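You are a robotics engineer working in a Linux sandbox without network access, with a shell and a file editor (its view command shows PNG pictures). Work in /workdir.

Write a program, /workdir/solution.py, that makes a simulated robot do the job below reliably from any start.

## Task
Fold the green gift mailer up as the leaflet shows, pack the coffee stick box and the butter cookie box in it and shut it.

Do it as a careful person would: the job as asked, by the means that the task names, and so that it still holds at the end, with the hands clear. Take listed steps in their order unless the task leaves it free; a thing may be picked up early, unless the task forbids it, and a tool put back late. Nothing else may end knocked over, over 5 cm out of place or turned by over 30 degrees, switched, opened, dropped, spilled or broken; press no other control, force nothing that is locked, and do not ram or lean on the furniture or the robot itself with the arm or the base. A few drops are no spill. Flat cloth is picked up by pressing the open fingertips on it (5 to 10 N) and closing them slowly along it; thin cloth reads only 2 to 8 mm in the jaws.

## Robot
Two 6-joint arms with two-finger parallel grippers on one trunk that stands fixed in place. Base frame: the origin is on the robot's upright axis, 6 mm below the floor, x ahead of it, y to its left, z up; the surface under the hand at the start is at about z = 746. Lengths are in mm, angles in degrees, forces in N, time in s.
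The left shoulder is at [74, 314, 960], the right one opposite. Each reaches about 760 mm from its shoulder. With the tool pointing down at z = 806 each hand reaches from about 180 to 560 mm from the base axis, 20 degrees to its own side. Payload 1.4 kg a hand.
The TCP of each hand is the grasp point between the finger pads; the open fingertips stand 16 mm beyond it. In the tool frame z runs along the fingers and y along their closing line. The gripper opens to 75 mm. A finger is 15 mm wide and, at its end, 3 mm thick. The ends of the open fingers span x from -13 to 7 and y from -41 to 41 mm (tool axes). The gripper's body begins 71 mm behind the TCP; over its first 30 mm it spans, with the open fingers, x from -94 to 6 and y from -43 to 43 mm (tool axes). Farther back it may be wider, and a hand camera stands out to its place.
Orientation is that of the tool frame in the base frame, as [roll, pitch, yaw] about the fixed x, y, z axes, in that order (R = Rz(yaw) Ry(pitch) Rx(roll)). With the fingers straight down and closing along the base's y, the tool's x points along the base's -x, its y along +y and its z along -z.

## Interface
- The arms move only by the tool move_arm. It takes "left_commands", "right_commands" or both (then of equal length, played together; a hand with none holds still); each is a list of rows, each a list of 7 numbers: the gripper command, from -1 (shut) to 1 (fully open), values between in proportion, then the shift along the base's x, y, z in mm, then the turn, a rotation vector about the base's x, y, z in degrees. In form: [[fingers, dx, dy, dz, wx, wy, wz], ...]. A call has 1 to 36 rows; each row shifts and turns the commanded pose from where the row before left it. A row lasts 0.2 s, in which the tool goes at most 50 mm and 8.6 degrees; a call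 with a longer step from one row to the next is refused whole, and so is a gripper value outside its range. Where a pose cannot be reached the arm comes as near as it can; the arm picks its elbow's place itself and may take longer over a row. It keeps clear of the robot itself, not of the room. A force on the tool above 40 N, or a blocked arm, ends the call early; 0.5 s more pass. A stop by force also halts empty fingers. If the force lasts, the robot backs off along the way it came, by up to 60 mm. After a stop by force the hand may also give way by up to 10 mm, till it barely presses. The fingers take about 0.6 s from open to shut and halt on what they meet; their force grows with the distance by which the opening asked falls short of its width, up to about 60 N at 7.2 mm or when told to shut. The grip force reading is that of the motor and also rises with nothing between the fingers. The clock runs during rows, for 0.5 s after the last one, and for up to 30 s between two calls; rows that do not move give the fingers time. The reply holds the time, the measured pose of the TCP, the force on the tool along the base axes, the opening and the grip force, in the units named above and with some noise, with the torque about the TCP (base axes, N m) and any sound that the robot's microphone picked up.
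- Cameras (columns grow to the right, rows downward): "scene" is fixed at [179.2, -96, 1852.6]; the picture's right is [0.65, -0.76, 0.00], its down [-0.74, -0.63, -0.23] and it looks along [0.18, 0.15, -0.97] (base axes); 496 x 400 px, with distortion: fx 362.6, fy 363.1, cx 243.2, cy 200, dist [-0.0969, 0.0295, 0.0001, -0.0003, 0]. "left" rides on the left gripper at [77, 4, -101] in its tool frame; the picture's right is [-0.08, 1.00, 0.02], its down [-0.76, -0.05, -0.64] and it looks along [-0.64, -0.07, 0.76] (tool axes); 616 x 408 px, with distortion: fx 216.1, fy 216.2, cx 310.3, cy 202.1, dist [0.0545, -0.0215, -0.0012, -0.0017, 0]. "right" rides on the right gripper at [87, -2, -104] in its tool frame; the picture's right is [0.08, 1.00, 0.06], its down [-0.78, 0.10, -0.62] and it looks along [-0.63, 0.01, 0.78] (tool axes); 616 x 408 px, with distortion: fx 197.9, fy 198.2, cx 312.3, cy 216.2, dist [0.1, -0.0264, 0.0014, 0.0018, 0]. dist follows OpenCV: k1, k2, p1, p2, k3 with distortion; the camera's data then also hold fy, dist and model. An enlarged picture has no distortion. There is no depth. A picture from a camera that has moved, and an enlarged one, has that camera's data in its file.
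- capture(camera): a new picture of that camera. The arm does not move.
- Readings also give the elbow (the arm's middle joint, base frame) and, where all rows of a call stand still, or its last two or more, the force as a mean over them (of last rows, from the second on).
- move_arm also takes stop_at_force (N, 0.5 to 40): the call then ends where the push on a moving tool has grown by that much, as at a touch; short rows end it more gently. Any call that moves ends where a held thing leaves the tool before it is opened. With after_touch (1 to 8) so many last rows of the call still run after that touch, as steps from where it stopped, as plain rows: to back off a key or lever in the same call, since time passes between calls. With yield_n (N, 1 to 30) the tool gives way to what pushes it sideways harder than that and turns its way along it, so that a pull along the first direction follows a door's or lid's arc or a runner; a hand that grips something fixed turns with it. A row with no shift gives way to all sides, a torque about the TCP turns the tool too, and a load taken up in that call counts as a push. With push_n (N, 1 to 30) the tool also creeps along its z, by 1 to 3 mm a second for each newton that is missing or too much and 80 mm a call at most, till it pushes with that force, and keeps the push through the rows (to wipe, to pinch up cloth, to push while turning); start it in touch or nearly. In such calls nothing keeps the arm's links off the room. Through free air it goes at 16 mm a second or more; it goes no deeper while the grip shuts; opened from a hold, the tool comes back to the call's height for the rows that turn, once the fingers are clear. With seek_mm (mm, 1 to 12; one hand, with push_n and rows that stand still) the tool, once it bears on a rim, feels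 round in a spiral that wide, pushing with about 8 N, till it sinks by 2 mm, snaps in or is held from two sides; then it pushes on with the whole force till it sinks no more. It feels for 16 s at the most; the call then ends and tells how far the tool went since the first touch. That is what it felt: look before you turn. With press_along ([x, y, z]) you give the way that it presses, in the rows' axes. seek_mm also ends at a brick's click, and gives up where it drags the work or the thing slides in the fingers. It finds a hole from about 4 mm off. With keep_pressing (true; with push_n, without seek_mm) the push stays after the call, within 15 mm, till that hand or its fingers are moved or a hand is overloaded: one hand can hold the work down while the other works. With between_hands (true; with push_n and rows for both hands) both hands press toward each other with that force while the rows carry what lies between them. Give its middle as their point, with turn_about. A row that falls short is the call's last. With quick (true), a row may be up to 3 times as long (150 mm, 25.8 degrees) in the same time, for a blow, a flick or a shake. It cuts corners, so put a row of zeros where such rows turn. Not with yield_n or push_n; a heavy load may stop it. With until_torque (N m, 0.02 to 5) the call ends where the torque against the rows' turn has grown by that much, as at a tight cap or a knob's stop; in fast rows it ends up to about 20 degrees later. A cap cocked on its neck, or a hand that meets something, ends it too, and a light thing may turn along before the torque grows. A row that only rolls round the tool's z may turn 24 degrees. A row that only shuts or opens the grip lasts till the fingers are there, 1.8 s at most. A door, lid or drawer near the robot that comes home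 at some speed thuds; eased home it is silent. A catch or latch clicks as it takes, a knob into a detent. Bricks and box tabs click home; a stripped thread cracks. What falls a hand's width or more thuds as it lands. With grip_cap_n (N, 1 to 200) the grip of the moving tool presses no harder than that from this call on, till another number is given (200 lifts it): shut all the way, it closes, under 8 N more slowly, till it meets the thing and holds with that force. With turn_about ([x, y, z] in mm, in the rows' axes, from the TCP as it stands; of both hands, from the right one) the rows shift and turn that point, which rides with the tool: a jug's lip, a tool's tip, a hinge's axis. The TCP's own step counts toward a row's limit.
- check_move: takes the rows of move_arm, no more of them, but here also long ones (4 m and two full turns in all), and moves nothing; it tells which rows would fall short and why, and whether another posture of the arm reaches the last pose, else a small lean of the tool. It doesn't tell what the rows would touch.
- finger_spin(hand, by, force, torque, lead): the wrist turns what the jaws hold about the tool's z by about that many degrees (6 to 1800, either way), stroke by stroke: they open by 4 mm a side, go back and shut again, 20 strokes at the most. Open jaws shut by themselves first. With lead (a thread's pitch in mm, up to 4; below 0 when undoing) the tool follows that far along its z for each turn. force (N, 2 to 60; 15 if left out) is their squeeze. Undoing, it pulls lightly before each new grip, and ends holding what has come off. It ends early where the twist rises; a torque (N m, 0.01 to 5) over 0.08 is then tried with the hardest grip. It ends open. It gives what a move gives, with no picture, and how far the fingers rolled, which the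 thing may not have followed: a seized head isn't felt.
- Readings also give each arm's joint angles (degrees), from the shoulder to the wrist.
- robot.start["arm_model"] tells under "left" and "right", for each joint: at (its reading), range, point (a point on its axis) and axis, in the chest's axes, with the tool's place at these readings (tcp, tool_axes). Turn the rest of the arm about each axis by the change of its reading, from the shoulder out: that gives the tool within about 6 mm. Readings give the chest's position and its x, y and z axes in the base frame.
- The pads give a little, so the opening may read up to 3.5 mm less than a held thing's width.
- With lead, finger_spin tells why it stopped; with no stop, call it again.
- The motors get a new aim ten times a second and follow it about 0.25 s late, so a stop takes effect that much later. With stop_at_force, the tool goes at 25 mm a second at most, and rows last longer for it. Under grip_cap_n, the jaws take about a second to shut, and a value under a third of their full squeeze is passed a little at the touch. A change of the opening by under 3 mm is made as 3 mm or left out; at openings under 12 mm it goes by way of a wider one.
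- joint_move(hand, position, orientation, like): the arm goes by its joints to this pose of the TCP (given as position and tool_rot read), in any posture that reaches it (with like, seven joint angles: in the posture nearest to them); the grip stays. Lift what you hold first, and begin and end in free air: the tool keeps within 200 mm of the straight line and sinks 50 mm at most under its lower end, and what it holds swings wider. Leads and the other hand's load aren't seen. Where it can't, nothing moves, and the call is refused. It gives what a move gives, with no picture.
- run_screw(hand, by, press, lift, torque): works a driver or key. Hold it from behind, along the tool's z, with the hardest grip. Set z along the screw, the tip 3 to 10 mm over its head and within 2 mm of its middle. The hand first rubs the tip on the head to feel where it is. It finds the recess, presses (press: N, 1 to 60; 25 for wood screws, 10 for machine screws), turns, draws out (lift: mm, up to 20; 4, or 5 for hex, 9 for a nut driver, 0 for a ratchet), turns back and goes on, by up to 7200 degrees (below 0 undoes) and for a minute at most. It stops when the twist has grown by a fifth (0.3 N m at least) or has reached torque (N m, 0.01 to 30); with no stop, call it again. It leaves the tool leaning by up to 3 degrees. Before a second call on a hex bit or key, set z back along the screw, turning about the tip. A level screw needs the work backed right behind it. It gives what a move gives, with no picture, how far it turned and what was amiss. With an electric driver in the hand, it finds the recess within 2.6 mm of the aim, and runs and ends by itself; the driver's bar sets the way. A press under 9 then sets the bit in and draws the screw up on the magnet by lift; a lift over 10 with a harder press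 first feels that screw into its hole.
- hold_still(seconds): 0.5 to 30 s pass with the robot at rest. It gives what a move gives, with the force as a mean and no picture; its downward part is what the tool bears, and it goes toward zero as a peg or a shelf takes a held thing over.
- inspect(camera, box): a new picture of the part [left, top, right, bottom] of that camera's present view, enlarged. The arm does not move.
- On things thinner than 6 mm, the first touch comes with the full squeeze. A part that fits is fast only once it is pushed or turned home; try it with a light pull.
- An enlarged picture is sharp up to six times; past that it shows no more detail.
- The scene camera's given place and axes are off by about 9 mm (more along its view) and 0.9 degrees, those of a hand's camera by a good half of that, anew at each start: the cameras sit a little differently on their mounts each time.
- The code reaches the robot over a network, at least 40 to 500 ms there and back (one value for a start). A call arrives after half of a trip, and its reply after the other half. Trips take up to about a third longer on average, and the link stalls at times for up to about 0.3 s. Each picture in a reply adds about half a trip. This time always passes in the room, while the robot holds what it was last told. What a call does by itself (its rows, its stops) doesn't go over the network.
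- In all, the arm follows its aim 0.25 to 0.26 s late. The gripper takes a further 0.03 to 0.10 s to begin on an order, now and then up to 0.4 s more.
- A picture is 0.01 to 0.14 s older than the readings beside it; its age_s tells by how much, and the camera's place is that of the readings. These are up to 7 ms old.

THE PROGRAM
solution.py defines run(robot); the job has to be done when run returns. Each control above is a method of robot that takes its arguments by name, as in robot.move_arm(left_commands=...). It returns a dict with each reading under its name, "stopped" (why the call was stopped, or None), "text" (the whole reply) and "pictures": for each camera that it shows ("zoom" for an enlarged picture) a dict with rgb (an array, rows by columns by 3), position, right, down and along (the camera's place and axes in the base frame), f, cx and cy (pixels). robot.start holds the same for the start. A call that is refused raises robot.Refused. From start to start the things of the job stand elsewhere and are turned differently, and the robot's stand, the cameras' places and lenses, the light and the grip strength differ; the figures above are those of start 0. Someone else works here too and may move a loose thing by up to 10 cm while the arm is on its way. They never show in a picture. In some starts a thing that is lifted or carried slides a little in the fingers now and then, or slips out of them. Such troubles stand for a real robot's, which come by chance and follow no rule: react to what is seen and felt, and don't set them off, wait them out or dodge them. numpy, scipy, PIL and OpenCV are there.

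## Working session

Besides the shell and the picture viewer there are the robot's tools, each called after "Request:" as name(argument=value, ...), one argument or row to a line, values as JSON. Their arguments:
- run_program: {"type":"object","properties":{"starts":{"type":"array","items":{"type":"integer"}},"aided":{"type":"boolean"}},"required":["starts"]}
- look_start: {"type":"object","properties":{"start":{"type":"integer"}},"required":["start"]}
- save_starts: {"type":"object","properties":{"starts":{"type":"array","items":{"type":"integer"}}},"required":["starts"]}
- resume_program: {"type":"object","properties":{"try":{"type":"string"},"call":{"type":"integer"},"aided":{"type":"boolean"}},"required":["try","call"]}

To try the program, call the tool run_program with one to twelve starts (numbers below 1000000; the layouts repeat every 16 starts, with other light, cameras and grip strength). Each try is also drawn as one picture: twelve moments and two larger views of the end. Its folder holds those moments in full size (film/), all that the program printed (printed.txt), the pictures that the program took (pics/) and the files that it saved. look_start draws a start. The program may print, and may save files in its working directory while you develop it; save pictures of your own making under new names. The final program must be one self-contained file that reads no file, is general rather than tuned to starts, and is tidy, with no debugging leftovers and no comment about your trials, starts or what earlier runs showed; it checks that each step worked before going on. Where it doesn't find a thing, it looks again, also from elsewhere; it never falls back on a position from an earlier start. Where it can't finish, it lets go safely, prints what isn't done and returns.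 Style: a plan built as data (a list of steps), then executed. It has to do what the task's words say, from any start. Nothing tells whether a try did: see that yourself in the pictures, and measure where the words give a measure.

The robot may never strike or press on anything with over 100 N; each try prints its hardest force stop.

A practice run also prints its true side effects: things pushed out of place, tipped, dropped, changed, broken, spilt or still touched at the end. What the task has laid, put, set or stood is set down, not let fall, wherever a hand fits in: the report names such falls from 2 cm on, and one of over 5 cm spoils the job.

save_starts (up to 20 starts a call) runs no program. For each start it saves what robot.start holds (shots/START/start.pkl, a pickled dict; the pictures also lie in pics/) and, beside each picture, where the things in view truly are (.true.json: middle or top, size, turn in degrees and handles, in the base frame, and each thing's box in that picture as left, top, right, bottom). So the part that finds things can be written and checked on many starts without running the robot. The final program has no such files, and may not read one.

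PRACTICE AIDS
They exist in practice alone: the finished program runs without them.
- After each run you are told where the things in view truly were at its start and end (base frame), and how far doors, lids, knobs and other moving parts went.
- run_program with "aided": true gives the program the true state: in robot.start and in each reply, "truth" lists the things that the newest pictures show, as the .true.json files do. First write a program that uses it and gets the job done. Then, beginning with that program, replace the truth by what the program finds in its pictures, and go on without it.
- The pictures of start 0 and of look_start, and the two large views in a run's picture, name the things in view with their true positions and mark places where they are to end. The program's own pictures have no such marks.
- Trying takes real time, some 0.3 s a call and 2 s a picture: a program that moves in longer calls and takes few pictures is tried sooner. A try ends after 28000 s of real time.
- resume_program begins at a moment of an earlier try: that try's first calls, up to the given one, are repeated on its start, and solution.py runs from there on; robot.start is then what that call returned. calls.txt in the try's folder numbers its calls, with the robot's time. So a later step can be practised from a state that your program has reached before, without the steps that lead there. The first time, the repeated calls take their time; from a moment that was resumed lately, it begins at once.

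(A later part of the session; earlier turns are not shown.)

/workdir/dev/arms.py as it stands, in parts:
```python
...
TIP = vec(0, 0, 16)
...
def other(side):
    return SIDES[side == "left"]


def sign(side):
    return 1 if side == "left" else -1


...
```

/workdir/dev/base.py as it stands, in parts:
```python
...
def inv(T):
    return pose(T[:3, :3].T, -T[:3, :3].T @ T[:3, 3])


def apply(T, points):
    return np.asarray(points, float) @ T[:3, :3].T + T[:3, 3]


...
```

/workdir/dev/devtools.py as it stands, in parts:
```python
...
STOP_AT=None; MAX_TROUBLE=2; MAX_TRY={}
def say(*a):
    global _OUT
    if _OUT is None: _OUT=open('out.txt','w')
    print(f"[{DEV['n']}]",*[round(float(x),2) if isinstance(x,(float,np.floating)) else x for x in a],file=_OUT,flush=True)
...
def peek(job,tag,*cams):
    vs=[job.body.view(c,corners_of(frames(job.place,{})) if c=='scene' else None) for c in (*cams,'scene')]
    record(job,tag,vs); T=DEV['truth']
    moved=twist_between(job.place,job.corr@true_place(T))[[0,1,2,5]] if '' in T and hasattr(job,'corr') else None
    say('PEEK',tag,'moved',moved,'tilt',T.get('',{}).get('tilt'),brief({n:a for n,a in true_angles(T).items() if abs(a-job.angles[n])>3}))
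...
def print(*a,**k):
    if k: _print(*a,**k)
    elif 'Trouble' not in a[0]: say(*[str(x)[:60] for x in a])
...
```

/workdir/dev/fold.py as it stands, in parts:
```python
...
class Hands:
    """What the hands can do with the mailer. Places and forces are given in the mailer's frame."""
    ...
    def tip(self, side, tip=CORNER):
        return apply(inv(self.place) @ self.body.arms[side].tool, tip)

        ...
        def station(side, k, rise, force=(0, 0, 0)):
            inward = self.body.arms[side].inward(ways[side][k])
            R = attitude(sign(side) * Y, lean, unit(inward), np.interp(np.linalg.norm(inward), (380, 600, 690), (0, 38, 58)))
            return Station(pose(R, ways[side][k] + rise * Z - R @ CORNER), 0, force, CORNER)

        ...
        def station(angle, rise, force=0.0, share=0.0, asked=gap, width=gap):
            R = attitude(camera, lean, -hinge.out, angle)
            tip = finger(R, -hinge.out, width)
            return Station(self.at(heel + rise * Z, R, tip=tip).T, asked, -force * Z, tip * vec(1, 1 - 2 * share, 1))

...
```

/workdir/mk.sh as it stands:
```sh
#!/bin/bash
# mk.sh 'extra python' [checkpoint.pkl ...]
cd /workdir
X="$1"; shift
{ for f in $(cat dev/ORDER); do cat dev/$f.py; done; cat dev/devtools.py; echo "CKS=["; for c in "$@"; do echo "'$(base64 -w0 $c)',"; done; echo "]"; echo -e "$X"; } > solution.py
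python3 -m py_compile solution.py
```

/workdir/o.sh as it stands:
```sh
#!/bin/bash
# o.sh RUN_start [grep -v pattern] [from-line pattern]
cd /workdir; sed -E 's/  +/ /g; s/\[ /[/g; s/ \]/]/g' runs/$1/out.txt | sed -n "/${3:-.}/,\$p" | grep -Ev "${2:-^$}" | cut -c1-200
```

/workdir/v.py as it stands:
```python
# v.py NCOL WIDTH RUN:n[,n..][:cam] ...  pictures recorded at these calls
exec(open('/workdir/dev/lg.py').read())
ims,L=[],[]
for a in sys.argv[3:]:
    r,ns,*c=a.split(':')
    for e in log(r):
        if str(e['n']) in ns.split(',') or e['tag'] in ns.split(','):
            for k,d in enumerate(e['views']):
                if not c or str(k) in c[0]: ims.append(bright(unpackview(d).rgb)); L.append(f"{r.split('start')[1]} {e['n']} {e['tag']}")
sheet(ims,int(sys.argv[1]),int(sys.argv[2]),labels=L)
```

```bash
cd /workdir && cat > /tmp/g4.py <<'E'
import re,glob,sys,numpy as np
for r in sorted(sum([glob.glob('/workdir/runs/'+a) for a in sys.argv[1:]],[])):
    on=False;o=[]
    for l in open(r+'/out.txt'):
        if 'STEP' in l: on='side wall' in l; o=[l.split('the ')[1][0]+l.split('try ')[1][0]] if on else []
        if not on: continue
        if ' fol ' in l:
            v=[float(x) for x in re.findall(r'-?\d+\.?\d*',l.split('fol')[1])]; s=np.sign(v[1])
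            if abs(v[1])<90: o.append(f"{v[3]:.0f},{s*v[4]:.0f},{v[5]:.0f}")
        if 'PEEK' in l and 'rocked' not in l:
            print(r[-2:],' '.join(o),'|',re.sub(r' +',' ',re.sub(r'tilt 0|[LR]fe=(8[89]|9[012]) ?','',l.split('moved')[1].strip()))); on=False
E
python3 /tmp/g4.py '053*' | grep -E ' (l1|r1) |^71' | sed -E 's/-0([, ])/0\1/g'
```

```text
53 l1 -6,3,-3 -11,10,-12 -11,8,-9 -11,4,-3 -9,-1,5 -6,-4,8 -6,-4,8 -6,-3,7 -3,0,6 10,4,12 24,5,18 | [ 8.7 -26.3 0. 4. ] Lbe=89 Louter=79 Ltop=86 Linner=10 Rfe=97 Rbe=79
53 r1 -3,-2,1 1,2,3 0,1,-2 -4,-7,2 -3,-4,5 -2,-3,5 -2,-4,5 -2,-6,4 -3,-6,3 -4,-7,4 -8,-8,-2 | [-2.9 5.5 0. 0.4] Rbe=90 Router=90 Rtop=98 Rinner=50
56 l1 -4,2,-3 -3,8,-8 -5,8,-8 -7,6,-6 -4,-2,3 -2,-5,7 1,-4,9 1,-4,8 1,-4,7 15,4,10 15,5,9 30,9,14 | [ 5.4 -20. 0. 1.3] Lbe=88 Louter=73 Ltop=95 Linner=10 Rfe=97 Rbe=76
56 r1 -2,1,-3 -1,7,-4 -1,9,-9 -1,-1,-2 -1,-1,3 -1,-1,4 0,-1,4 0,-3,1 0,-3,1 1,-4,2 1,-4,-2 | [-3.8 3.8 0. -0.4] Rbe=90 Router=90 Rtop=99 Rinner=49
58 l1 -2,0,-2 -2,5,-3 -7,4,-6 -5,-2,1 -2,-7,8 -1,-6,7 -1,-6,6 7,-2,8 10,-2,6 10,-1,5 21,10,5 36,6,16 | [13.9 -6.4 2. -5.3] tilt 1 Lbe=91 Louter=79 Ltop=90 Linner=15
58 r1 -4,1,-4 -3,5,-5 -2,4,-5 -2,-3,2 -1,0,5 -1,1,5 0,1,4 0,-1,1 0,-2,2 0,-3,2 0,-3,2 | [-3.3 3.3 0. -0. ] Rbe=91 Router=90 Rtop=99 Rinner=46
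61 l1 -3,0,-2 -2,6,-3 -8,5,-7 -7,-2,-1 -5,-6,7 -4,-5,4 3,-4,8 4,-3,7 4,-3,6 20,8,8 2,-4,0 -5,-5,-5 -4,-4,-5 -4,-5,-4 | [ 0.1 -5.8 0. 4.3] Lbe=90 Louter=90 Ltop=99 Linner=52 Rfe=93 Rbe=75
61 r1 -3,0,-2 -2,7,-5 -2,3,-5 -2,-3,1 -1,0,3 0,1,3 0,1,3 0,-1,2 1,-2,2 1,-2,4 0,-3,-3 | [-0.1 2.6 0. 0.6] Rbe=90 Router=90 Rtop=99 Rinner=50
64 l1 -4,1,-3 -3,6,-6 -6,5,-7 -12,2,-6 -9,-2,1 -5,-8,8 -5,-8,7 -5,-8,6 -2,-6,8 -2,-6,7 -2,-6,6 13,6,7 29,8,15 | [ 8.9 -15.3 0. -0.7] Lbe=89 Louter=74 Ltop=93 Linner=13 
64 r1 -1,-1,-2 2,5,2 2,5,-4 -2,-3,-2 -1,-1,3 -1,0,4 -1,-1,4 0,-2,1 0,-3,1 1,-3,2 0,-3,-2 | [-0.4 3. 0. 1.2] Rbe=90 Router=90 Rtop=99 Rinner=51
66 l1 -4,1,-2 -4,8,-7 -10,6,-10 -9,0,-2 -6,-4,6 -4,-8,8 -4,-8,7 7,-3,10 8,-2,8 8,0,4 6,3,-1 13,11,0 -6,1,-10 -6,-1,-4 | [ 9.8 -4.6 0. -4.5] Lbe=90 Louter=89 Ltop=94 Linner=58
66 r1 -4,-2,3 -4,3,1 -5,2,-2 -6,-2,2 -4,1,4 -4,2,4 -3,2,3 -3,1,0 -4,0,2 -4,-1,3 -5,-2,-1 | [-0.4 1.3 1. -0. ] tilt 1 Rbe=91 Router=90 Rtop=99 Rinner=48
70 l1 -5,2,-2 -7,7,-8 -6,4,-7 -6,8,-7 -6,5,0 -3,-3,7 -3,-3,6 -3,-3,6 -1,-2,7 0,-2,6 0,-2,6 14,5,9 31,10,15 | [ 2.5 -19.6 0. 0.7] Lbe=88 Louter=73 Ltop=94 Linner=10 Rfe=96 Rbe=76
70 r1 -1,-2,4 -1,2,3 -2,2,-3 -4,-3,2 -4,0,4 -3,0,4 -3,0,2 -3,-1,0 -3,-2,2 -3,-3,0 -6,-4,-3 | [0.8 3.4 0. 0.1] Ltop=92 Linner=88 Rbe=91 Router=89 Rtop=98 Rinner=53
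71 l1 -5,1,-3 -6,6,-7 -10,6,-9 -7,-2,-1 -4,-7,7 -3,-6,7 -3,-6,7 6,-3,8 5,-3,6 4,-5,3 2,-6,1 1,-6,1 -3,-7,-6 | [-4.8 -8.1 0. 4. ] Lbe=92 Louter=90 Ltop=99 Linner=54 Rbe=74
71 r1 | [-6.1 1.9 6. -1.3] tilt 4 back=87 Rbe=74
71 r2 | [-1.7 4. 5. -1.1] tilt 4 back=87 Rbe=74
71 r3 | [-1.6 3.7 6. -0.8] tilt 4 back=87 Rbe=74
71 r4 | [-3.5 4.1 5. -1.1] tilt 3 back=87 Rbe=74
75 l1 -6,3,-6 -5,10,-11 -4,10,-11 -5,9,-10 -4,1,0 -1,-6,6 2,-6,9 2,-6,9 1,-5,8 15,0,11 15,1,9 28,7,14 | [ 5.7 -21.6 0. 2. ] Lbe=88 Louter=75 Ltop=94 Linner=10 Rfe=99 Rbe=77
75 r1 -1,2,-4 6,7,-1 4,8,-6 0,-2,-1 0,-3,4 1,-2,4 1,-2,3 1,-4,2 1,-5,1 1,-6,2 -1,-5,-2 | [-1.8 5.9 0. 0.3] Rbe=90 Router=90 Rtop=99 Rinner=51
81 l1 -4,1,-3 -5,7,-7 -7,8,-9 -11,7,-8 -10,1,-2 -4,-6,7 1,-4,9 0,-4,9 0,-4,8 12,4,10 12,5,9 28,7,16 | [ 4.8 -17.9 0. 1. ] Lbe=87 Louter=73 Ltop=94 Linner=11 Rbe=76
81 r1 -2,1,-1 -1,6,-3 -1,7,-8 -2,1,-2 -2,0,3 -2,0,4 -1,0,4 -1,-2,0 -1,-2,1 0,-3,3 -2,-2,-2 | [-1.5 3. 0. 0.6] Rbe=90 Router=89 Rtop=98 Rinner=51
```

```bash
cd /workdir && grep -E 'STEP 21' runs/053_start75/out.txt | cut -c1-70; cat > /tmp/x1.py <<'E'
_push=Hands.push
def push(self,side,station,speed):
    _push(self,side,station,speed)
    if abs(self.tip(side)[1])<150:
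        h=other(side); a=self.body.arms[h]
        say('   holder',self.tip(h,TIP)-apply(inv(self.place)@a.aim,TIP),'push',a.station.push[:3],'F',a.force,'own',station.push[:3],self.body.arms[side].force)
        peek(self,'row',side)
Hands.push=push
MAX_TROUBLE=0; STOP_AT="right side wall"
E
N=$(grep -m1 'STEP 21' runs/053_start75/out.txt | sed -E 's/\[([0-9]+)\].*/\1/'); ./mk.sh "$(cat /tmp/x1.py)" runs/053_start75/ck_$N.pkl; echo $N; ./o.sh 053_start71 xxx 'right side wall try 1' | head -9 | cut -c1-140; ./o.sh 053_start53 xxx 'edge of the front wall try 2' | head -6 | cut -c1-190; grep -h -E '^\[[0-9]+\] goal' runs/053_start*/out.txt | sed -E 's/  +/ /g; s/.*goal//' | tr '\n' ';'
```

```text
[521] STEP 21 raise and lock the left side wall try 1 time 650.8 real 
[619] STEP 21 raise and lock the left side wall try 2 time 753.9 real 
521
[616] STEP 22 raise and lock the right side wall try 1 time 941.9 real 1043
[625] squared [100.4 -93.2 132.4]
[633] fol [-15. -203. 11.3] [38.5 18. 39.] 0.69 0.0
[633] TROUBLE the right hand is off its path
[636] PEEK trouble moved [-6.1 1.9 6. -1.3] tilt 4 back=87 Rbe=74
[645] LOOK 0.7 moved [-6.2 3.9 -1.4] err [-0.2 1.5 0. -0.2] back 90/nan Router -1/0 Rtop 1/-0 Rinner 1/0
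[646] STEP 22 raise and lock the right side wall try 2 time 983.4 real 1097
[653] pinched 8.6
[662] squared [100.5 -87.7 135.7]
[278] STEP 13 lift the edge of the front wall try 2 time 424.5 real 379
[284] NOTE stopped in row 2 (right hand): the force on the tool passed its limit at 40 N (the readings are from after the stop); the commanded pose is now the measured one {'stops so far': '
[284] TROUBLE a move ended early: stopped in row 2 (right hand): the force on the tool passed its limit at 40 N (the readings are from after the stop); the commanded pose is now the measured
[287] PEEK trouble moved [-1.7 -0.1 0. 0.1] tilt 0 
[288] NOTE None {'stops so far': '1, the hardest at 40 N'}
[289] NOTE None {'stops so far': '1, the hardest at 40 N'}
 [364. 73.] 6.0 drift [23.3 2.3] crowding 0.0; [376. -11.] 3.0 drift [-12.1 -1.9] crowding 2.18; [398. 0.] 0.0 drift [ 1.8 -18.5] crowding 0.0; [380. 0.] 0.0 drift [-31.6 6.4] crowding 0.0; [412. 0.] 0.8 drift [ 8.4 -1.4] crowding 2.21; [412. 0.] 0.8 drift [5.6 4.3] crowding 2.5; [376. 0.] 0.0 drift [ 2. -2.2] crowding 0.0; [378. 15.] 3.0 drift [-29.7 -14.4] crowding 0.0; [440. 4.] 0.8 drift [-10.9 10.9] crowding 5.85; [432. 11.] 6.0 drift [2.3 6.9] crowding 6.27; [392. 0.] 0.0 drift [-3.1 -9.3] crowding 0.0;
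```

Request:
resume_program(
  try="053_start75",
  call=521,
  aided=true,
)

```text
start 75: the program ran to its end; ended at 774 s after 142 calls; force stops 0; side effects: gift mailer right back ear is still touched; gift mailer left side is still touched; gift mailer left inner is still touched; gift mailer left dust is still touched; picture: runs/054_start75/film.png
truly, at the start (base frame, mm): green gift mailer middle [467.0, 121.0, 732.0], turned -53.0 degrees; coffee stick box middle [461.0, 444.0, 740.0], turned 5.0 degrees; green gift mailer inside top [470.0, 123.0, 734.0], turned -53.0 degrees; butter cookie box middle [624.0, -179.0, 740.0], turned 99.0 degrees; green gift mailer left inner wall middle [354.0, 272.0, 732.0], turned to 0.0 degrees (shut 90.0, open 0.0); green gift mailer left wall top middle [374.0, 245.0, 732.0], turned to 0.0 degrees (shut 90.0, open 0.0); green gift mailer left back ear middle [469.0, 258.0, 732.0], turned to 0.0 degrees (shut 90.0, open 0.0); green gift mailer left outer wall middle [395.0, 217.0, 732.0], turned to -0.0 degrees (shut 90.0, open 0.0); green gift mailer left lid wing middle [543.0, 302.0, 732.0], turned to 0.0 degrees (shut 90.0, open 0.0); green gift mailer left front ear middle [335.0, 157.0, 732.0], turned to -0.0 degrees (shut 90.0, open 0.0); green gift mailer back wall middle [536.0, 172.0, 732.0], turned to -0.0 degrees (shut 90.0, open 0.0); green gift mailer lid middle [603.0, 222.0, 732.0], turned to -0.0 degrees (shut 90.0, open 0.0); green gift mailer front wall middle [399.0, 70.0, 732.0], turned to 0.0 degrees (shut 90.0, open 0.0); green gift mailer tuck flap middle [667.0, 270.0, 732.0], turned to -0.0 degrees (shut 90.0, open 0.0); green station plug middle [585.0, 536.0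, 736.0], turned 158.0 degrees; green gift mailer right back ear middle [600.0, 84.0, 732.0], turned to 0.0 degrees (shut 90.0, open 0.0)
truly, at the end (base frame, mm): green gift mailer middle [440.0, 20.0, 732.0], turned -92.0 degrees; coffee stick box middle [461.0, 444.0, 740.0], turned 5.0 degrees; green gift mailer inside top [444.0, 20.0, 734.0], turned -92.0 degrees; butter cookie box middle [575.0, -296.0, 740.0], turned 97.0 degrees; green gift mailer right back ear middle [471.0, -78.0, 764.0], turned to 62.1 degrees (shut 90.0, open 0.0); green gift mailer left wall top middle [444.0, 104.0, 797.0], turned to 70.2 degrees (shut 90.0, open 0.0); green gift mailer left inner wall middle [444.0, 102.0, 767.0], turned to 109.8 degrees (shut 90.0, open 0.0); green gift mailer right outer wall middle [435.0, -100.0, 733.0], turned to 0.5 degrees (shut 90.0, open 0.0); green gift mailer left outer wall middle [444.0, 108.0, 764.0], turned to 90.4 degrees (shut 90.0, open 0.0); green gift mailer right front ear middle [407.0, -63.0, 762.0], turned to 91.0 degrees (shut 90.0, open 0.0); green gift mailer right wall top middle [434.0, -135.0, 733.0], turned to -0.1 degrees (shut 90.0, open 0.0); green gift mailer front wall middle [387.0, 22.0, 764.0], turned to 90.9 degrees (shut 90.0, open 0.0); green gift mailer right lid wing middle [499.0, -83.0, 847.0], turned to 0.2 degrees (shut 90.0, open 0.0); green gift mailer right inner wall middle [432.0, -169.0, 733.0], turned to 0.1 degrees (shut 90.0, open 0.0); green gift mailer left lid wing middle [486.0, 104.0, 849.0], turned to 66.5 degrees (shut 90.0, open 0.0); green gift mailer back wall middle [496.0, 18.0, 764.0], turned to 86.3 degrees (shut 90.0, open 0.0)
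truly, parts that move: green gift mailer left inner wall turns from 90 (shut) to 0 (open) degrees: 0 at the start, 0 to 111.8 on the way, 109.8 at the end; green gift mailer left wall top turns from 90 (shut) to 0 (open) degrees: 0 at the start, -0.1 to 97.7 on the way, 70.2 at the end; green gift mailer left back ear turns from 90 (shut) to 0 (open) degrees: 0 at the start, 0 to 156.7 on the way, 90 at the end; green gift mailer left outer wall turns from 90 (shut) to 0 (open) degrees: -0 at the start, -0 to 90.4 on the way, 90.4 at the end; green gift mailer left lid wing turns from 90 (shut) to 0 (open) degrees: 0 at the start, 0 to 66.5 on the way, 66.5 at the end; green gift mailer left front ear turns from 90 (shut) to 0 (open) degrees: -0 at the start, -70.6 to 157 on the way, 90 at the end; green gift mailer back wall turns from 90 (shut) to 0 (open) degrees: -0 at the start, -0 to 87.7 on the way, 86.3 at the end; green gift mailer lid turns from 90 (shut) to 0 (open) degrees: -0 at the start, -0 to 0.1 on the way, 0.1 at the end
```

```bash
cd /workdir && ./o.sh 054_start75 xxx 'squared' | grep -v LOOK | sed -E 's/PEEK row //; s/tilt 0 //; s/^\[[0-9]+\] //' | cut -c1-150 | head -56; sed -n '606,634p' runs/053_start71/calls.txt | cut -c1-150 | sed -n '1p;12,21p'; python3 v.py 3 500 053_start71:615:0 053_start71:636:12
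```

```text
squared [12.9 89.9 31.3]
fol [-15. 203. 11.3] [2.3 1.7 1.9] 0.69 0.0
PEEK rocked moved [-0.4 -1.1 12. 1.7] tilt 7 Router=6
fol [-15. 195.5 32.6] [1.4 3.6 -2.6] 0.59 0.0
fol [-15. 181.3 55.9] [1. 1.4 -0.9] 1.44 0.0
fol [-15. 165.4 72.1] [-0.3 -2.9 1.3] 1.89 10.2
fol [-15. 147.3 85.6] [-0.9 -0.3 -0.] 1.62 40.2
fol [-15. 127. 94.4] [-1.4 -1. 1.6] 1.76 70.4
holder [-7.4 0.3 -5.1] push [-0.1 1. -12.] F [-1.1 -0.5 10.3] own [0.2 -1.6 -0.7] [-1. 1.3 0.5]
moved [-4.4 -3.2 0. 2.] Lbe=88 Louter=73 Ltop=8 Linner=6
fol [-15. 105.7 98.1] [-2.9 1. -1.6] 1.77 74.2
holder [-7.4 0.3 -5.1] push [-0.1 0.9 -12.] F [-0.4 0. 10.8] own [0.2 -1.6 -1.4] [-1.1 2.5 0.3]
moved [-4.6 -3.3 0. 2.1] Lbe=89 Louter=86 Ltop=7 Linner=5
fol [-15. 84.7 96.8] [-5.2 2.4 -5.] 2.1 74.2
holder [-7.6 0.2 -5.2] push [-0.1 0.5 -12.] F [-1.5 -1.3 9.5] own [0.1 -0.8 -1.3] [-3.8 5.1 2.7]
moved [-5.1 -3.6 0. 2.4] Lbe=90 Louter=90 Ltop=17 Linner=11
fol [-15. 65.3 90.8] [-3.7 8.6 -7.] 1.58 74.2
holder [-7.6 0.4 -5.2] push [-0.2 1.2 -12.] F [-0.5 -2.3 11.4] own [0.3 -2. -0.9] [-5.8 6.4 2.5]
moved [-7.4 -6.4 1. 4.3] Lbe=91 Louter=90 Ltop=32 Linner=11 Rfe=96 Rbe=75
fol [-15. 58.2 91.3] [-7.2 7.2 -9.4] 1.1 61.9
holder [-7.3 0.8 -5.1] push [-0.2 1.8 -12.] F [0. -1.5 10.4] own [0.4 -3. 0.] [-1.6 2.9 1.7]
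moved [-7.5 -6.8 1. 4.5] Lbe=91 Louter=90 Ltop=39 Linner=11 Rfe=97 Rbe=75
fol [-15. 51.2 89.6] [-1.4 -2.4 1.7] -0.41 47.7
holder [-7.3 0.8 -5.] push [-0.3 2.1 -12.] F [0.2 -2.7 11.2] own [0.5 -3.5 0.] [-3. 3.9 2.6]
moved [-7.4 -7.2 0. 4.5] Lbe=91 Louter=90 Ltop=44 Linner=12 Rfe=98 Rbe=75
fol [-15. 47.6 83.2] [-0.2 -3.1 5.6] -0.17 45.1
holder [-7.3 0.6 -5.] push [-0.3 2.2 -12.] F [0.2 -1.2 9.9] own [0.5 -3.6 -0.8] [-5.3 6.8 4.5]
moved [-7.5 -7.2 0. 4.5] Lbe=91 Louter=90 Ltop=54 Linner=12 Rfe=96 Rbe=75
fol [-15. 44.2 76.5] [0.3 -2.4 5.2] 0.86 45.1
holder [-7.2 0.5 -5.1] push [-0.3 2.1 -12.] F [-1.1 -1.7 10.3] own [0.5 -3.5 -1.8] [-4.4 7.2 4.9]
moved [-7.3 -7.1 0. 4.4] Lbe=91 Louter=90 Ltop=66 Linner=12 Rfe=96 Rbe=75
fol [-15. 41.9 68.3] [0.7 -2.4 5.6] 1.79 45.0
holder [-7.3 -0. -5.1] push [-0.3 2.1 -12.] F [-0.6 -2.6 9.8] own [0.5 -3.5 -2.8] [-1.8 6.7 2.7]
moved [-4.7 -5.2 1. 2.5] Lbe=90 Louter=85 Ltop=88 Linner=15 Lwing=7 Rbe=73
fol [-15. 41.3 58.9] [4.7 4.7 1.3] 2.75 45.4
holder [-5.8 -3. -5.] push [-0.2 1.8 -12.] F [0.5 -3.9 12.7] own [0.4 -3. -3.2] [-4.5 9.5 6.1]
moved [2.8 -3.9 2. -1.9] tilt 1 Lbe=89 Louter=84 Ltop=76 Linner=49 Lwing=27
fol [-15. 43.5 47.3] [14.6 6.5 5.4] 3.17 41.4
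NOTE stopped in row 1 (left hand): the held thing left the tool; the commanded pose is now the measured one {'stopped in row 1 (left hand)': 'the held
holder [-3.2 -6.2 -3.7] push [-0.2 1.2 -12.] F [-1.4 -1.7 8.] own [0.3 -2. -4.4] [1.4 2.5 7.2]
moved [10.3 -2.8 0. -5.9] Lbe=89 Louter=87 Ltop=84 Linner=50 Lwing=58 Rbe=66
fol [-15. 48.7 36.5] [5.7 1.1 3.1] 4.41 37.8
NOTE stopped in row 1 (left hand): the held thing left the tool; the commanded pose is now the measured one {'stopped in row 1 (left hand)': 'the held
holder [-2.8 -7.7 -3.4] push [-0.1 0.6 -12.] F [1.1 -0.2 6.8] own [0.1 -1. -5.3] [-2.6 1.8 8.2]
moved [14.2 -2.1 0. -8.] Lbe=90 Louter=89 Ltop=98 Linner=50 Rbe=64
fol [-15. 56.7 27.3] [2.7 1.3 2.5] 5.29 31.0
PEEK curled moved [14.2 -2.1 0. -8.] Lbe=90 Louter=89 Ltop=98 Linner=50 Rbe=64
seat 20 4 60 2 16.3 [-4. 81.8 31.9]
seat 20 8 60 2 14.1 [-4.1 83.6 30.5]
seat 20 10 60 2 13.8 [-4.2 83.8 30.7]
seat 10 0 60 2 11.5 [-2.5 84.4 32.7]
seat 10 0 15 8 11.8 [-2.8 85.1 31.5]
seat 10 0 15 16 12.0 [-3.8 86.6 29.3]
seat 10 0 11 18 12.5 [-4.6 87.5 27.6]
seat 10 0 60 2 11.7 [-1.7 85.6 31.2]
seat 10 0 15 8 11.8 [-2.2 85.8 30.3]
606 928.2 s move_arm
617 943.0 s move_arm
618 945.9 s move_arm
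619 947.0 s move_arm
620 948.1 s move_arm
621 949.1 s move_arm
622 950.8 s move_arm
623 951.9 s move_arm
624 952.9 s move_arm
625 954.0 s move_arm
626 955.3 s move_arm
```

View /workdir/pics/m.png

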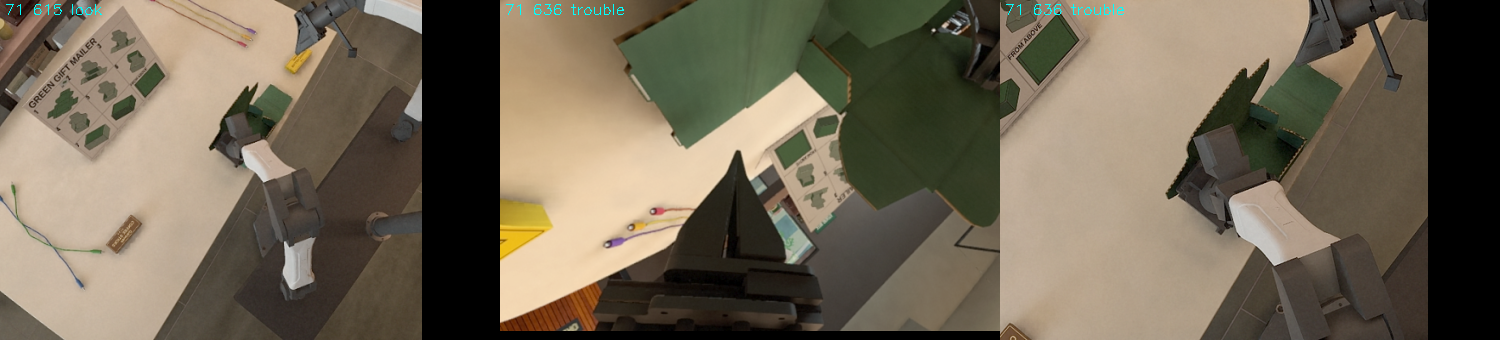

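```bash
cd /workdir && cat dev/ORDER && wc -l dev/*.py && cat mk.sh && cat dev/base.py dev/arms.py
```

```text
base vision arms calib fold plan
   300 dev/arms.py
   129 dev/base.py
   341 dev/calib.py
   118 dev/devtools.py
   123 dev/dry.py
     7 dev/ed.py
   442 dev/fold.py
    24 dev/lg.py
    11 dev/off.py
   452 dev/plan.py
   391 dev/vision.py
    26 dev/vt.py
  2364 total
#!/bin/bash
# mk.sh 'extra python' [checkpoint.pkl ...]
cd /workdir
X="$1"; shift
{ for f in $(cat dev/ORDER); do cat dev/$f.py; done; cat dev/devtools.py; echo "CKS=["; for c in "$@"; do echo "'$(base64 -w0 $c)',"; done; echo "]"; echo -e "$X"; } > solution.py
python3 -m py_compile solution.py
import copy
import math
import re
from collections import namedtuple

import numpy as np
import cv2
from scipy.spatial.transform import Rotation as Rot

SIDES = ("left", "right")
X, Y, Z = np.eye(3)


def vec(*v):
    return np.array(v, float)


def sin(degrees):
    return math.sin(math.radians(degrees))


def cos(degrees):
    return math.cos(math.radians(degrees))


def unit(v):
    v = np.asarray(v, float)
    return v / np.linalg.norm(v)


def cross(a, b):
    return np.array([a[1] * b[2] - a[2] * b[1], a[2] * b[0] - a[0] * b[2], a[0] * b[1] - a[1] * b[0]])


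def turn(v):
    """Rotation matrix of a rotation vector in degrees."""
    return cv2.Rodrigues(np.radians(np.asarray(v, float)))[0]


def turn_of(R):
    """Rotation vector, in degrees, of a rotation matrix."""
    return np.degrees(Rot.from_matrix(R).as_rotvec())


def pose(R=None, p=(0, 0, 0)):
    T = np.eye(4)
    if R is not None:
        T[:3, :3] = R
    T[:3, 3] = p
    return T


def inv(T):
    return pose(T[:3, :3].T, -T[:3, :3].T @ T[:3, 3])


def apply(T, points):
    return np.asarray(points, float) @ T[:3, :3].T + T[:3, 3]


def about(point, axis, degrees):
    """The motion that turns about an axis through a point."""
    R = turn(np.asarray(axis, float) * degrees)
    return pose(R, np.asarray(point, float) - R @ np.asarray(point, float))


def axes(z, x):
    """Tool axes with the fingers along z and the camera's side toward x."""
    z = unit(z)
    x = unit(np.asarray(x, float) - z * np.dot(x, z))
    return np.column_stack([x, cross(z, x), z])


def heading(T):
    return math.degrees(math.atan2(T[1, 0], T[0, 0]))


def spaced(low, high, step):
    return np.linspace(low, high, 1 + math.ceil(abs(high - low) / step)).tolist()


def block(xs, ys, zs):
    return np.array([(x, y, z) for x in xs for y in ys for z in zs], float)


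class Chain:
    """Forward and inverse kinematics of one arm."""
    USED = [0, 1, 3, 4, 5, 6]
    STRAIGHT_ELBOW = 20

    def __init__(self, start, side):
        model = start["arm_model"][side]
        self.chest = pose(np.array(start["chest axes"], float).T, start["chest position"])
        self.at = np.array(model["at"])[self.USED]
        self.low, self.high = (np.array(model["range"])[self.USED] + (1, -1)).T
        self.low[2] = self.STRAIGHT_ELBOW
        self.point = np.array(model["point"])[self.USED]
        self.axis = np.array([unit(model["axis"][i]) for i in self.USED])
        self.tool = pose(Rot.from_matrix(np.array(model["tool_axes"]).T).as_matrix(), model["tcp"])

    def forward(self, q):
        """The tool's pose, and a point on each joint's axis and its direction."""
        T, points, directions = self.chest, [], []
        for point, axis, change in zip(self.point, self.axis, q - self.at):
            points.append(T[:3, :3] @ point + T[:3, 3])
            directions.append(T[:3, :3] @ axis)
            T = T @ about(point, axis, change)
        return T @ self.tool, np.array(points), np.array(directions)

    def jacobian(self, q):
        """The tool's pose and its change (mm, degrees) for a degree of each joint."""
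        T, points, directions = self.forward(q)
        return T, np.vstack([np.radians(np.cross(directions, T[:3, 3] - points)).T, directions.T])

    def solve(self, goal, q):
        """Joint angles near q for a pose, and by how much they miss it."""
        weight = vec(1, 1, 1, 3, 3, 3)
        for _ in range(40):
            T, J = self.jacobian(q)
            miss = np.r_[goal[:3, 3] - T[:3, 3], turn_of(goal[:3, :3] @ T[:3, :3].T)] * weight
            if np.linalg.norm(miss) < 0.05:
                break
            J = J * weight[:, None]
            step = np.linalg.solve(J.T @ J + (0.02 + 0.05 * np.linalg.norm(miss)) * np.eye(6), J.T @ miss)
            moved = np.clip(q + step * min(1, 25 / np.abs(step).max()), self.low, self.high)
            if np.abs(moved - q).max() < 1e-3:
                break
            q = moved
        return q, np.linalg.norm(miss)


# ---------------------------------------------------------------- the arms

TIP = vec(0, 0, 16)
WIDE = 75.0
EASY = vec(0, 30, 100, 45, 90, 0)
CAMERA_PIECES = [block((-15, 85), (-7, 7), (-126, -110)), block((66, 104), (-17, 17), (-124, -86))]
SHOULDER_BEAM = block((-50, 160), (-400, 400), (780, 850))


class Trouble(Exception):
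    """A step did not work."""


def carried(R, offset):
    """Turns a twist in the axes R, about a point `offset` short of the tool, into the tool's own twist."""
    A = np.zeros((6, 6))
    A[:3, :3] = A[3:, 3:] = R
    A[:3, 3:] = np.radians(np.cross(R.T, offset)).T
    return A


def between(a, b, share):
    """The pose part way from a to b, with the fingertips on a straight line."""
    R = turn(turn_of(b[:3, :3] @ a[:3, :3].T) * share) @ a[:3, :3]
    return pose(R, (1 - share) * apply(a, TIP) + share * apply(b, TIP) - R @ TIP)


def rows_needed(a, b, speed, spin=7.0):
    far = max(np.linalg.norm(b[:3, 3] - a[:3, 3]), np.linalg.norm(apply(b, TIP) - apply(a, TIP)))
    return max(1, math.ceil(far / speed - 1e-6), math.ceil(np.linalg.norm(twist_between(a, b)[3:]) / spin - 1e-6))


class Station:
    """Where a hand is to be: its pose, its opening (None keeps it) and the force with which a point of it pushes."""

    def __init__(self, T, gap=None, force=(0, 0, 0), point=TIP):
        self.T, self.gap = T, gap
        self.push = np.r_[force, cross(T[:3, :3] @ np.asarray(point, float), force)]

    def toward(self, goal, share):
        gap = self.gap if goal.gap is None else self.gap + (goal.gap - self.gap) * share
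        station = Station(between(self.T, goal.T, share), gap)
        station.push = self.push + (goal.push - self.push) * share
        return station

    def path_to(self, goal, count):
        return [self.toward(goal, k / count) for k in range(1, count + 1)]

    def raised(self, level):
        return Station(pose(p=Z * max(0, level - apply(self.T, TIP)[2])) @ self.T, self.gap)

    def rows_to(self, goal, speed):
        """The rows that it takes to the goal. The soft joints need some 6 mm of command for each newton."""
        return max(rows_needed(self.T, goal.T, speed), math.ceil(abs(self.toward(goal, 1).gap - self.gap) / 25),
                   math.ceil(np.linalg.norm((goal.push - self.push)[:3] * vec(6, 6, 2.5)) / max(speed, 16) - 1e-6))


class Arm:
    """One arm. Its readings are corrected by a linear model of its errors, which is learnt from pictures."""
    SPREAD = np.r_[[2.0] * 6, [1.5] * 3, [0.7] * 3, [18.0] * 3, [1.5] * 3, 0.15, 0.15, 0.6, 1.2, [0.8] * 6]
    STIFFNESS = vec(80, 80, 80, 10, 10, 10) * 1000

    def __init__(self, start, side):
        self.side, self.chain = side, Chain(start, side)
        self.errors, self.sights = np.zeros(len(self.SPREAD)), []
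        self.update(start)
        self.eye = inv(self.reading) @ View(start["pictures"][side]).place
        self.sent, self.station, self.trim = self.reading, Station(self.reading, WIDE), np.zeros(6)

    @property
    def aim(self):
        return self.station.T

    def update(self, reply):
        def get(name):
            return reply[f"{self.side}_{name}"]

        self.reading = pose(Rot.from_euler("xyz", get("tool_rot"), degrees=True).as_matrix(), get("position"))
        self.q = np.array(get("joint angles"))[Chain.USED]
        self.opening, self.force = get("opening"), np.array(get("contact_force"))

    def terms(self, q):
        """How the tool's pose changes with each error: joint zeros, hand, mount, sag and joint scales."""
        T, J = self.chain.jacobian(q)
        _, points, directions = self.chain.forward(q)
        weights = [((points[1] + points[2]) / 2, 12, 1), ((points[2] + points[3]) / 2, 9, 2), (points[3], 4, 2),
                   (apply(T, (-44, 0, -170)), 7, 4), (apply(T, (-40, 0, -90)), 7, 5)]
        load = [sum(directions[j] @ cross(p - points[j], -Z) * w for p, w, last in weights if last >= j) / 1000
                for j in range(6)]
        return np.hstack([J, carried(T[:3, :3], np.zeros(3)), carried(np.eye(3), T[:3, 3] - vec(400, 0, 750)),
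                          (J * load)[:, 1:5], J * (q - EASY) / 100])

    def learn(self):
        """Works the errors out from the sights: where the camera was, how surely, and what the arm read. Gives their misfits."""
        equations = []
        for seen, certainty, q, reading in self.sights:
            tool = seen @ inv(self.eye)
            A = carried(np.eye(3), tool[:3, 3] - seen[:3, 3])
            doubt = 0.15 * A @ np.linalg.inv(certainty + 1e-4 * np.eye(6)) @ A.T + np.diag([0.16] * 3 + [0.01] * 3)
            equations.append((self.terms(q), np.linalg.inv(doubt), twist_between(reading, tool)))
        self.errors = np.linalg.solve(np.diag(self.SPREAD ** -2) + sum(A.T @ W @ A for A, W, _ in equations),
                                      sum(A.T @ W @ off for A, W, off in equations))
        return [math.sqrt((off - A @ self.errors) @ W @ (off - A @ self.errors)) for A, W, off in equations]

    @property
    def tool(self):
        return nudged(self.reading, self.terms(self.q) @ self.errors)

    def order_for(self, station, q):
        """The pose to command so that the tool stands and pushes as the station says, and its joint angles."""
        q, _ = self.chain.solve(station.T, q)
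        q, miss = self.chain.solve(nudged(station.T, -self.terms(q) @ self.errors), q)
        if miss > 50:
            raise Trouble(f"the {self.side} hand cannot follow its way")
        _, J = self.chain.jacobian(q)
        torque = np.degrees(J[:3]).T @ station.push[:3] + J[3:].T @ station.push[3:]
        bent = q + self.trim + np.degrees(torque / self.STIFFNESS)
        return self.chain.forward(np.clip(bent, self.chain.low, self.chain.high))[0], q

    def rows(self, path):
        """The rows of a call that goes through these stations, and the pose last commanded by them."""
        rows, sent, q = [], self.sent, self.q
        for station in path:
            order, q = self.order_for(station, q)
            step = twist_between(sent, order)
            step /= max(1, np.linalg.norm(step[:3]) / 49, np.linalg.norm(step[3:]) / 8.4)
            sent = nudged(sent, step)
            rows.append([float(np.clip(2 * station.gap / WIDE - 1, -1, 1)), *step.tolist()])
        return rows, sent

    def compliance(self):
        """How far the fingertips give way, in mm for each newton."""
        T, points, directions = self.chain.forward(self.q)
        J = np.cross(directions, apply(T, TIP) - points).T
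        return (J / self.STIFFNESS) @ J.T

    def reaches(self, T, margin=3):
        q, _ = self.chain.solve(T, EASY)
        q, miss = self.chain.solve(nudged(T, -self.terms(q) @ self.errors), q)
        return miss < 0.5 and (q > self.chain.low + margin).all() and (q < self.chain.high - margin).all()

    def inward(self, point):
        """The level way from a point to the shoulder."""
        return (apply(self.chain.chest, self.chain.point[0]) - point) * (1, 1, 0)

    def above(self, station, level, q):
        """A station raised to a level, and drawn toward the shoulder as far as the reach demands; and its joint angles."""
        for back in range(0, 151, 15):
            raised = Station(pose(p=back * unit(self.inward(station.T[:3, 3]))) @ station.T, station.gap).raised(level)
            angles, miss = self.chain.solve(raised.T, q)
            if miss < 3 and angles[2] > 35:
                return raised, angles
        raised = station.raised(level)
        return raised, self.chain.solve(raised.T, q)[0]

    def route(self, goal, level):
        """Stations that go up to a level, swing over by turning the joints evenly, and go down to the goal."""
        goal = self.station.toward(goal, 1)
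        if rows_needed(self.aim, goal.T, 25) == 1:
            return self.station.path_to(goal, self.station.rows_to(goal, 25))
        (up, first), (over, last) = self.above(self.station, level, self.q), self.above(goal, level, EASY)
        count = up.rows_to(over, 45)
        while True:
            swing = [Station(self.chain.forward(first + (last - first) * k / count)[0], goal.gap).raised(level)
                     for k in range(1, count)] + [over]
            if count > 90 or all(rows_needed(a.T, b.T, 46, 7.8) == 1 for a, b in zip([up] + swing, swing)):
                break
            count += 1 + count // 8
        return self.station.path_to(up, self.station.rows_to(up, 30)) + swing + over.path_to(goal, over.rows_to(goal, 25))

    def pieces(self, tool):
        """The arm and hand as convex pieces in the base frame, with the tool at this pose."""
        _, points, directions = self.chain.forward(self.chain.solve(tool, self.q)[0])
        out = sign(self.side) * directions[4]
        wrist = points[4] - out * ((points[4] - points[3]) @ out)
        ball = np.array([unit((x, y, z)) for x in (-1, 0, 1) for y in (-1, 0, 1) for z in (-1, 0, 1) if x or y or z])
        bend = points[2] + 60 * unit(cross(points[3] - points[2], cross(Z, points[3] - points[0])))
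        links = [(points[0] - 70 * Z, points[1], 55), (points[1], points[2], 48), (points[2], bend, 48), (bend, points[3], 45),
                 (points[3], points[4], 42), (wrist, wrist + 65 * out, 38)]
        return ([np.vstack([a + r * ball, b + r * ball]) for a, b, r in links]
                + [apply(tool, piece) for piece in hand_pieces(self.opening) + CAMERA_PIECES])


class Body:
    """Both arms and the cameras."""

    def __init__(self, robot):
        self.robot = robot
        self.arms = {side: Arm(robot.start, side) for side in SIDES}
        self.cameras = {name: View(robot.start["pictures"][name]) for name in (*SIDES, "scene")}
        self.clicks = 0

    def play(self, paths, most=None, **options):
        """Plays, for each hand named, a list of stations, one for each row.

        A hand that pushes gets nowhere, so its rows go in calls too short to count as blocked."""
        count = max(len(path) for path in paths.values())
        paths = {side: path + path[-1:] * (count - len(path)) for side, path in paths.items()}
        most = most or (2 if any(station.push.any() for path in paths.values() for station in path) else 36)
        first = 0
        while first < count:
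            call, sent = {}, {}
            for side, path in paths.items():
                call[f"{side}_commands"], sent[side] = self.arms[side].rows(path[first:first + most])
            reply = self.robot.move_arm(**call, **options)
            self.take(reply)
            for side, path in paths.items():
                self.arms[side].sent, self.arms[side].station = sent[side], path[first:first + most][-1]
            why = reply["stopped"] or next((key for key in reply if "out of reach" in key), None)
            if not why:
                first += most
                continue
            for side in paths:
                arm = self.arms[side]
                arm.sent, arm.station, arm.trim = arm.reading, Station(arm.tool, arm.station.gap), np.zeros(6)
            emptied = re.search(r"row (\d+).*held thing left", why)
            if not emptied:
                raise Trouble(f"a move ended early: {why}")
            first += max(int(emptied[1]) - 1, 0)

    def wait(self, seconds):
        self.take(self.robot.hold_still(seconds=seconds))

    def take(self, reply):
        self.reply = reply
        self.clicks += reply.get("heard", "").count("click")
        for arm in self.arms.values():
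            arm.update(reply)

    def move(self, speed=20.0, squeeze=None, **ways):
        """Takes the hands named through their stations together, at up to `speed` mm a row."""
        paths = {side: [self.arms[side].station] for side in ways}
        for k in range(max(len(way) for way in ways.values())):
            goals = {side: way[min(k, len(way) - 1)] for side, way in ways.items()}
            count = max(paths[side][-1].rows_to(goal, speed) for side, goal in goals.items())
            for side, goal in goals.items():
                paths[side] += paths[side][-1].path_to(goal, count)
        self.play({side: path[1:] for side, path in paths.items()}, **({"grip_cap_n": squeeze} if squeeze else {}))

    def travel(self, level, **goals):
        """Takes free hands up till their fingertips are at a level, over to their stations and down."""
        paths = {side: self.arms[side].route(goal, level) for side, goal in goals.items()}
        for side in goals:
            self.arms[side].trim = np.zeros(6)
        self.play(paths)

    def settle(self, *sides, within=0.8, tries=3):
        """Trims the commands of hands in free air till they stand where they are aimed."""
        for _ in range(tries):
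            sides = [side for side in sides
                     if np.abs(apply(self.arms[side].tool, TIP) - apply(self.arms[side].aim, TIP)).max() > within]
            if not sides:
                return
            for side in sides:
                arm = self.arms[side]
                J = arm.chain.jacobian(arm.q)[1] * vec(1, 1, 1, 0.7, 0.7, 0.7)[:, None]
                off = twist_between(arm.tool, arm.aim) * vec(1, 1, 1, 0.7, 0.7, 0.7)
                step = np.linalg.solve(J.T @ J + 0.1 * np.eye(6), J.T @ off)
                arm.trim = np.clip(arm.trim + 0.85 * step, -2.5, 2.5)
            self.move(**{side: [self.arms[side].station] for side in sides})

    def view(self, camera, points=None):
        """A new picture, enlarged to show just these points if any are given."""
        whole, own = self.cameras[camera], self.arms.get(camera)
        if own:
            whole.place = own.tool @ own.eye
        if points is None:
            view = View(self.robot.capture(camera=camera)["pictures"][camera])
        else:
            pixels = whole.project(points)
            low = np.clip(pixels.min(0) - 28, 0, whole.size - 56)
            box = [*low.tolist(), *np.clip(pixels.max(0) + 28, low + 56, whole.size).tolist()]
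            view = View(self.robot.inspect(camera=camera, box=[round(v) for v in box])["pictures"]["zoom"])
        view.place = whole.place
        view.block([apply(own.tool, piece) for piece in hand_pieces(own.opening)] if own else [SHOULDER_BEAM], 5)
        for arm in self.arms.values():
            if arm is not own:
                view.block(arm.pieces(arm.tool), 5)
        return view


def clears_robot(T):
    """Whether the camera keeps off the robot's front with the tool at this pose."""
    return apply(T, CAMERA_PIECES[1])[:, 0].min() > 185


def other(side):
    return SIDES[side == "left"]


def sign(side):
    return 1 if side == "left" else -1


def tip_at(point, z=-Z, x=-X, tip=TIP):
    """The tool's pose with its fingers along z, its camera toward x and the given point of the hand at `point`."""
    R = axes(z, x)
    return pose(R, np.asarray(point, float) - R @ np.asarray(tip, float))
```

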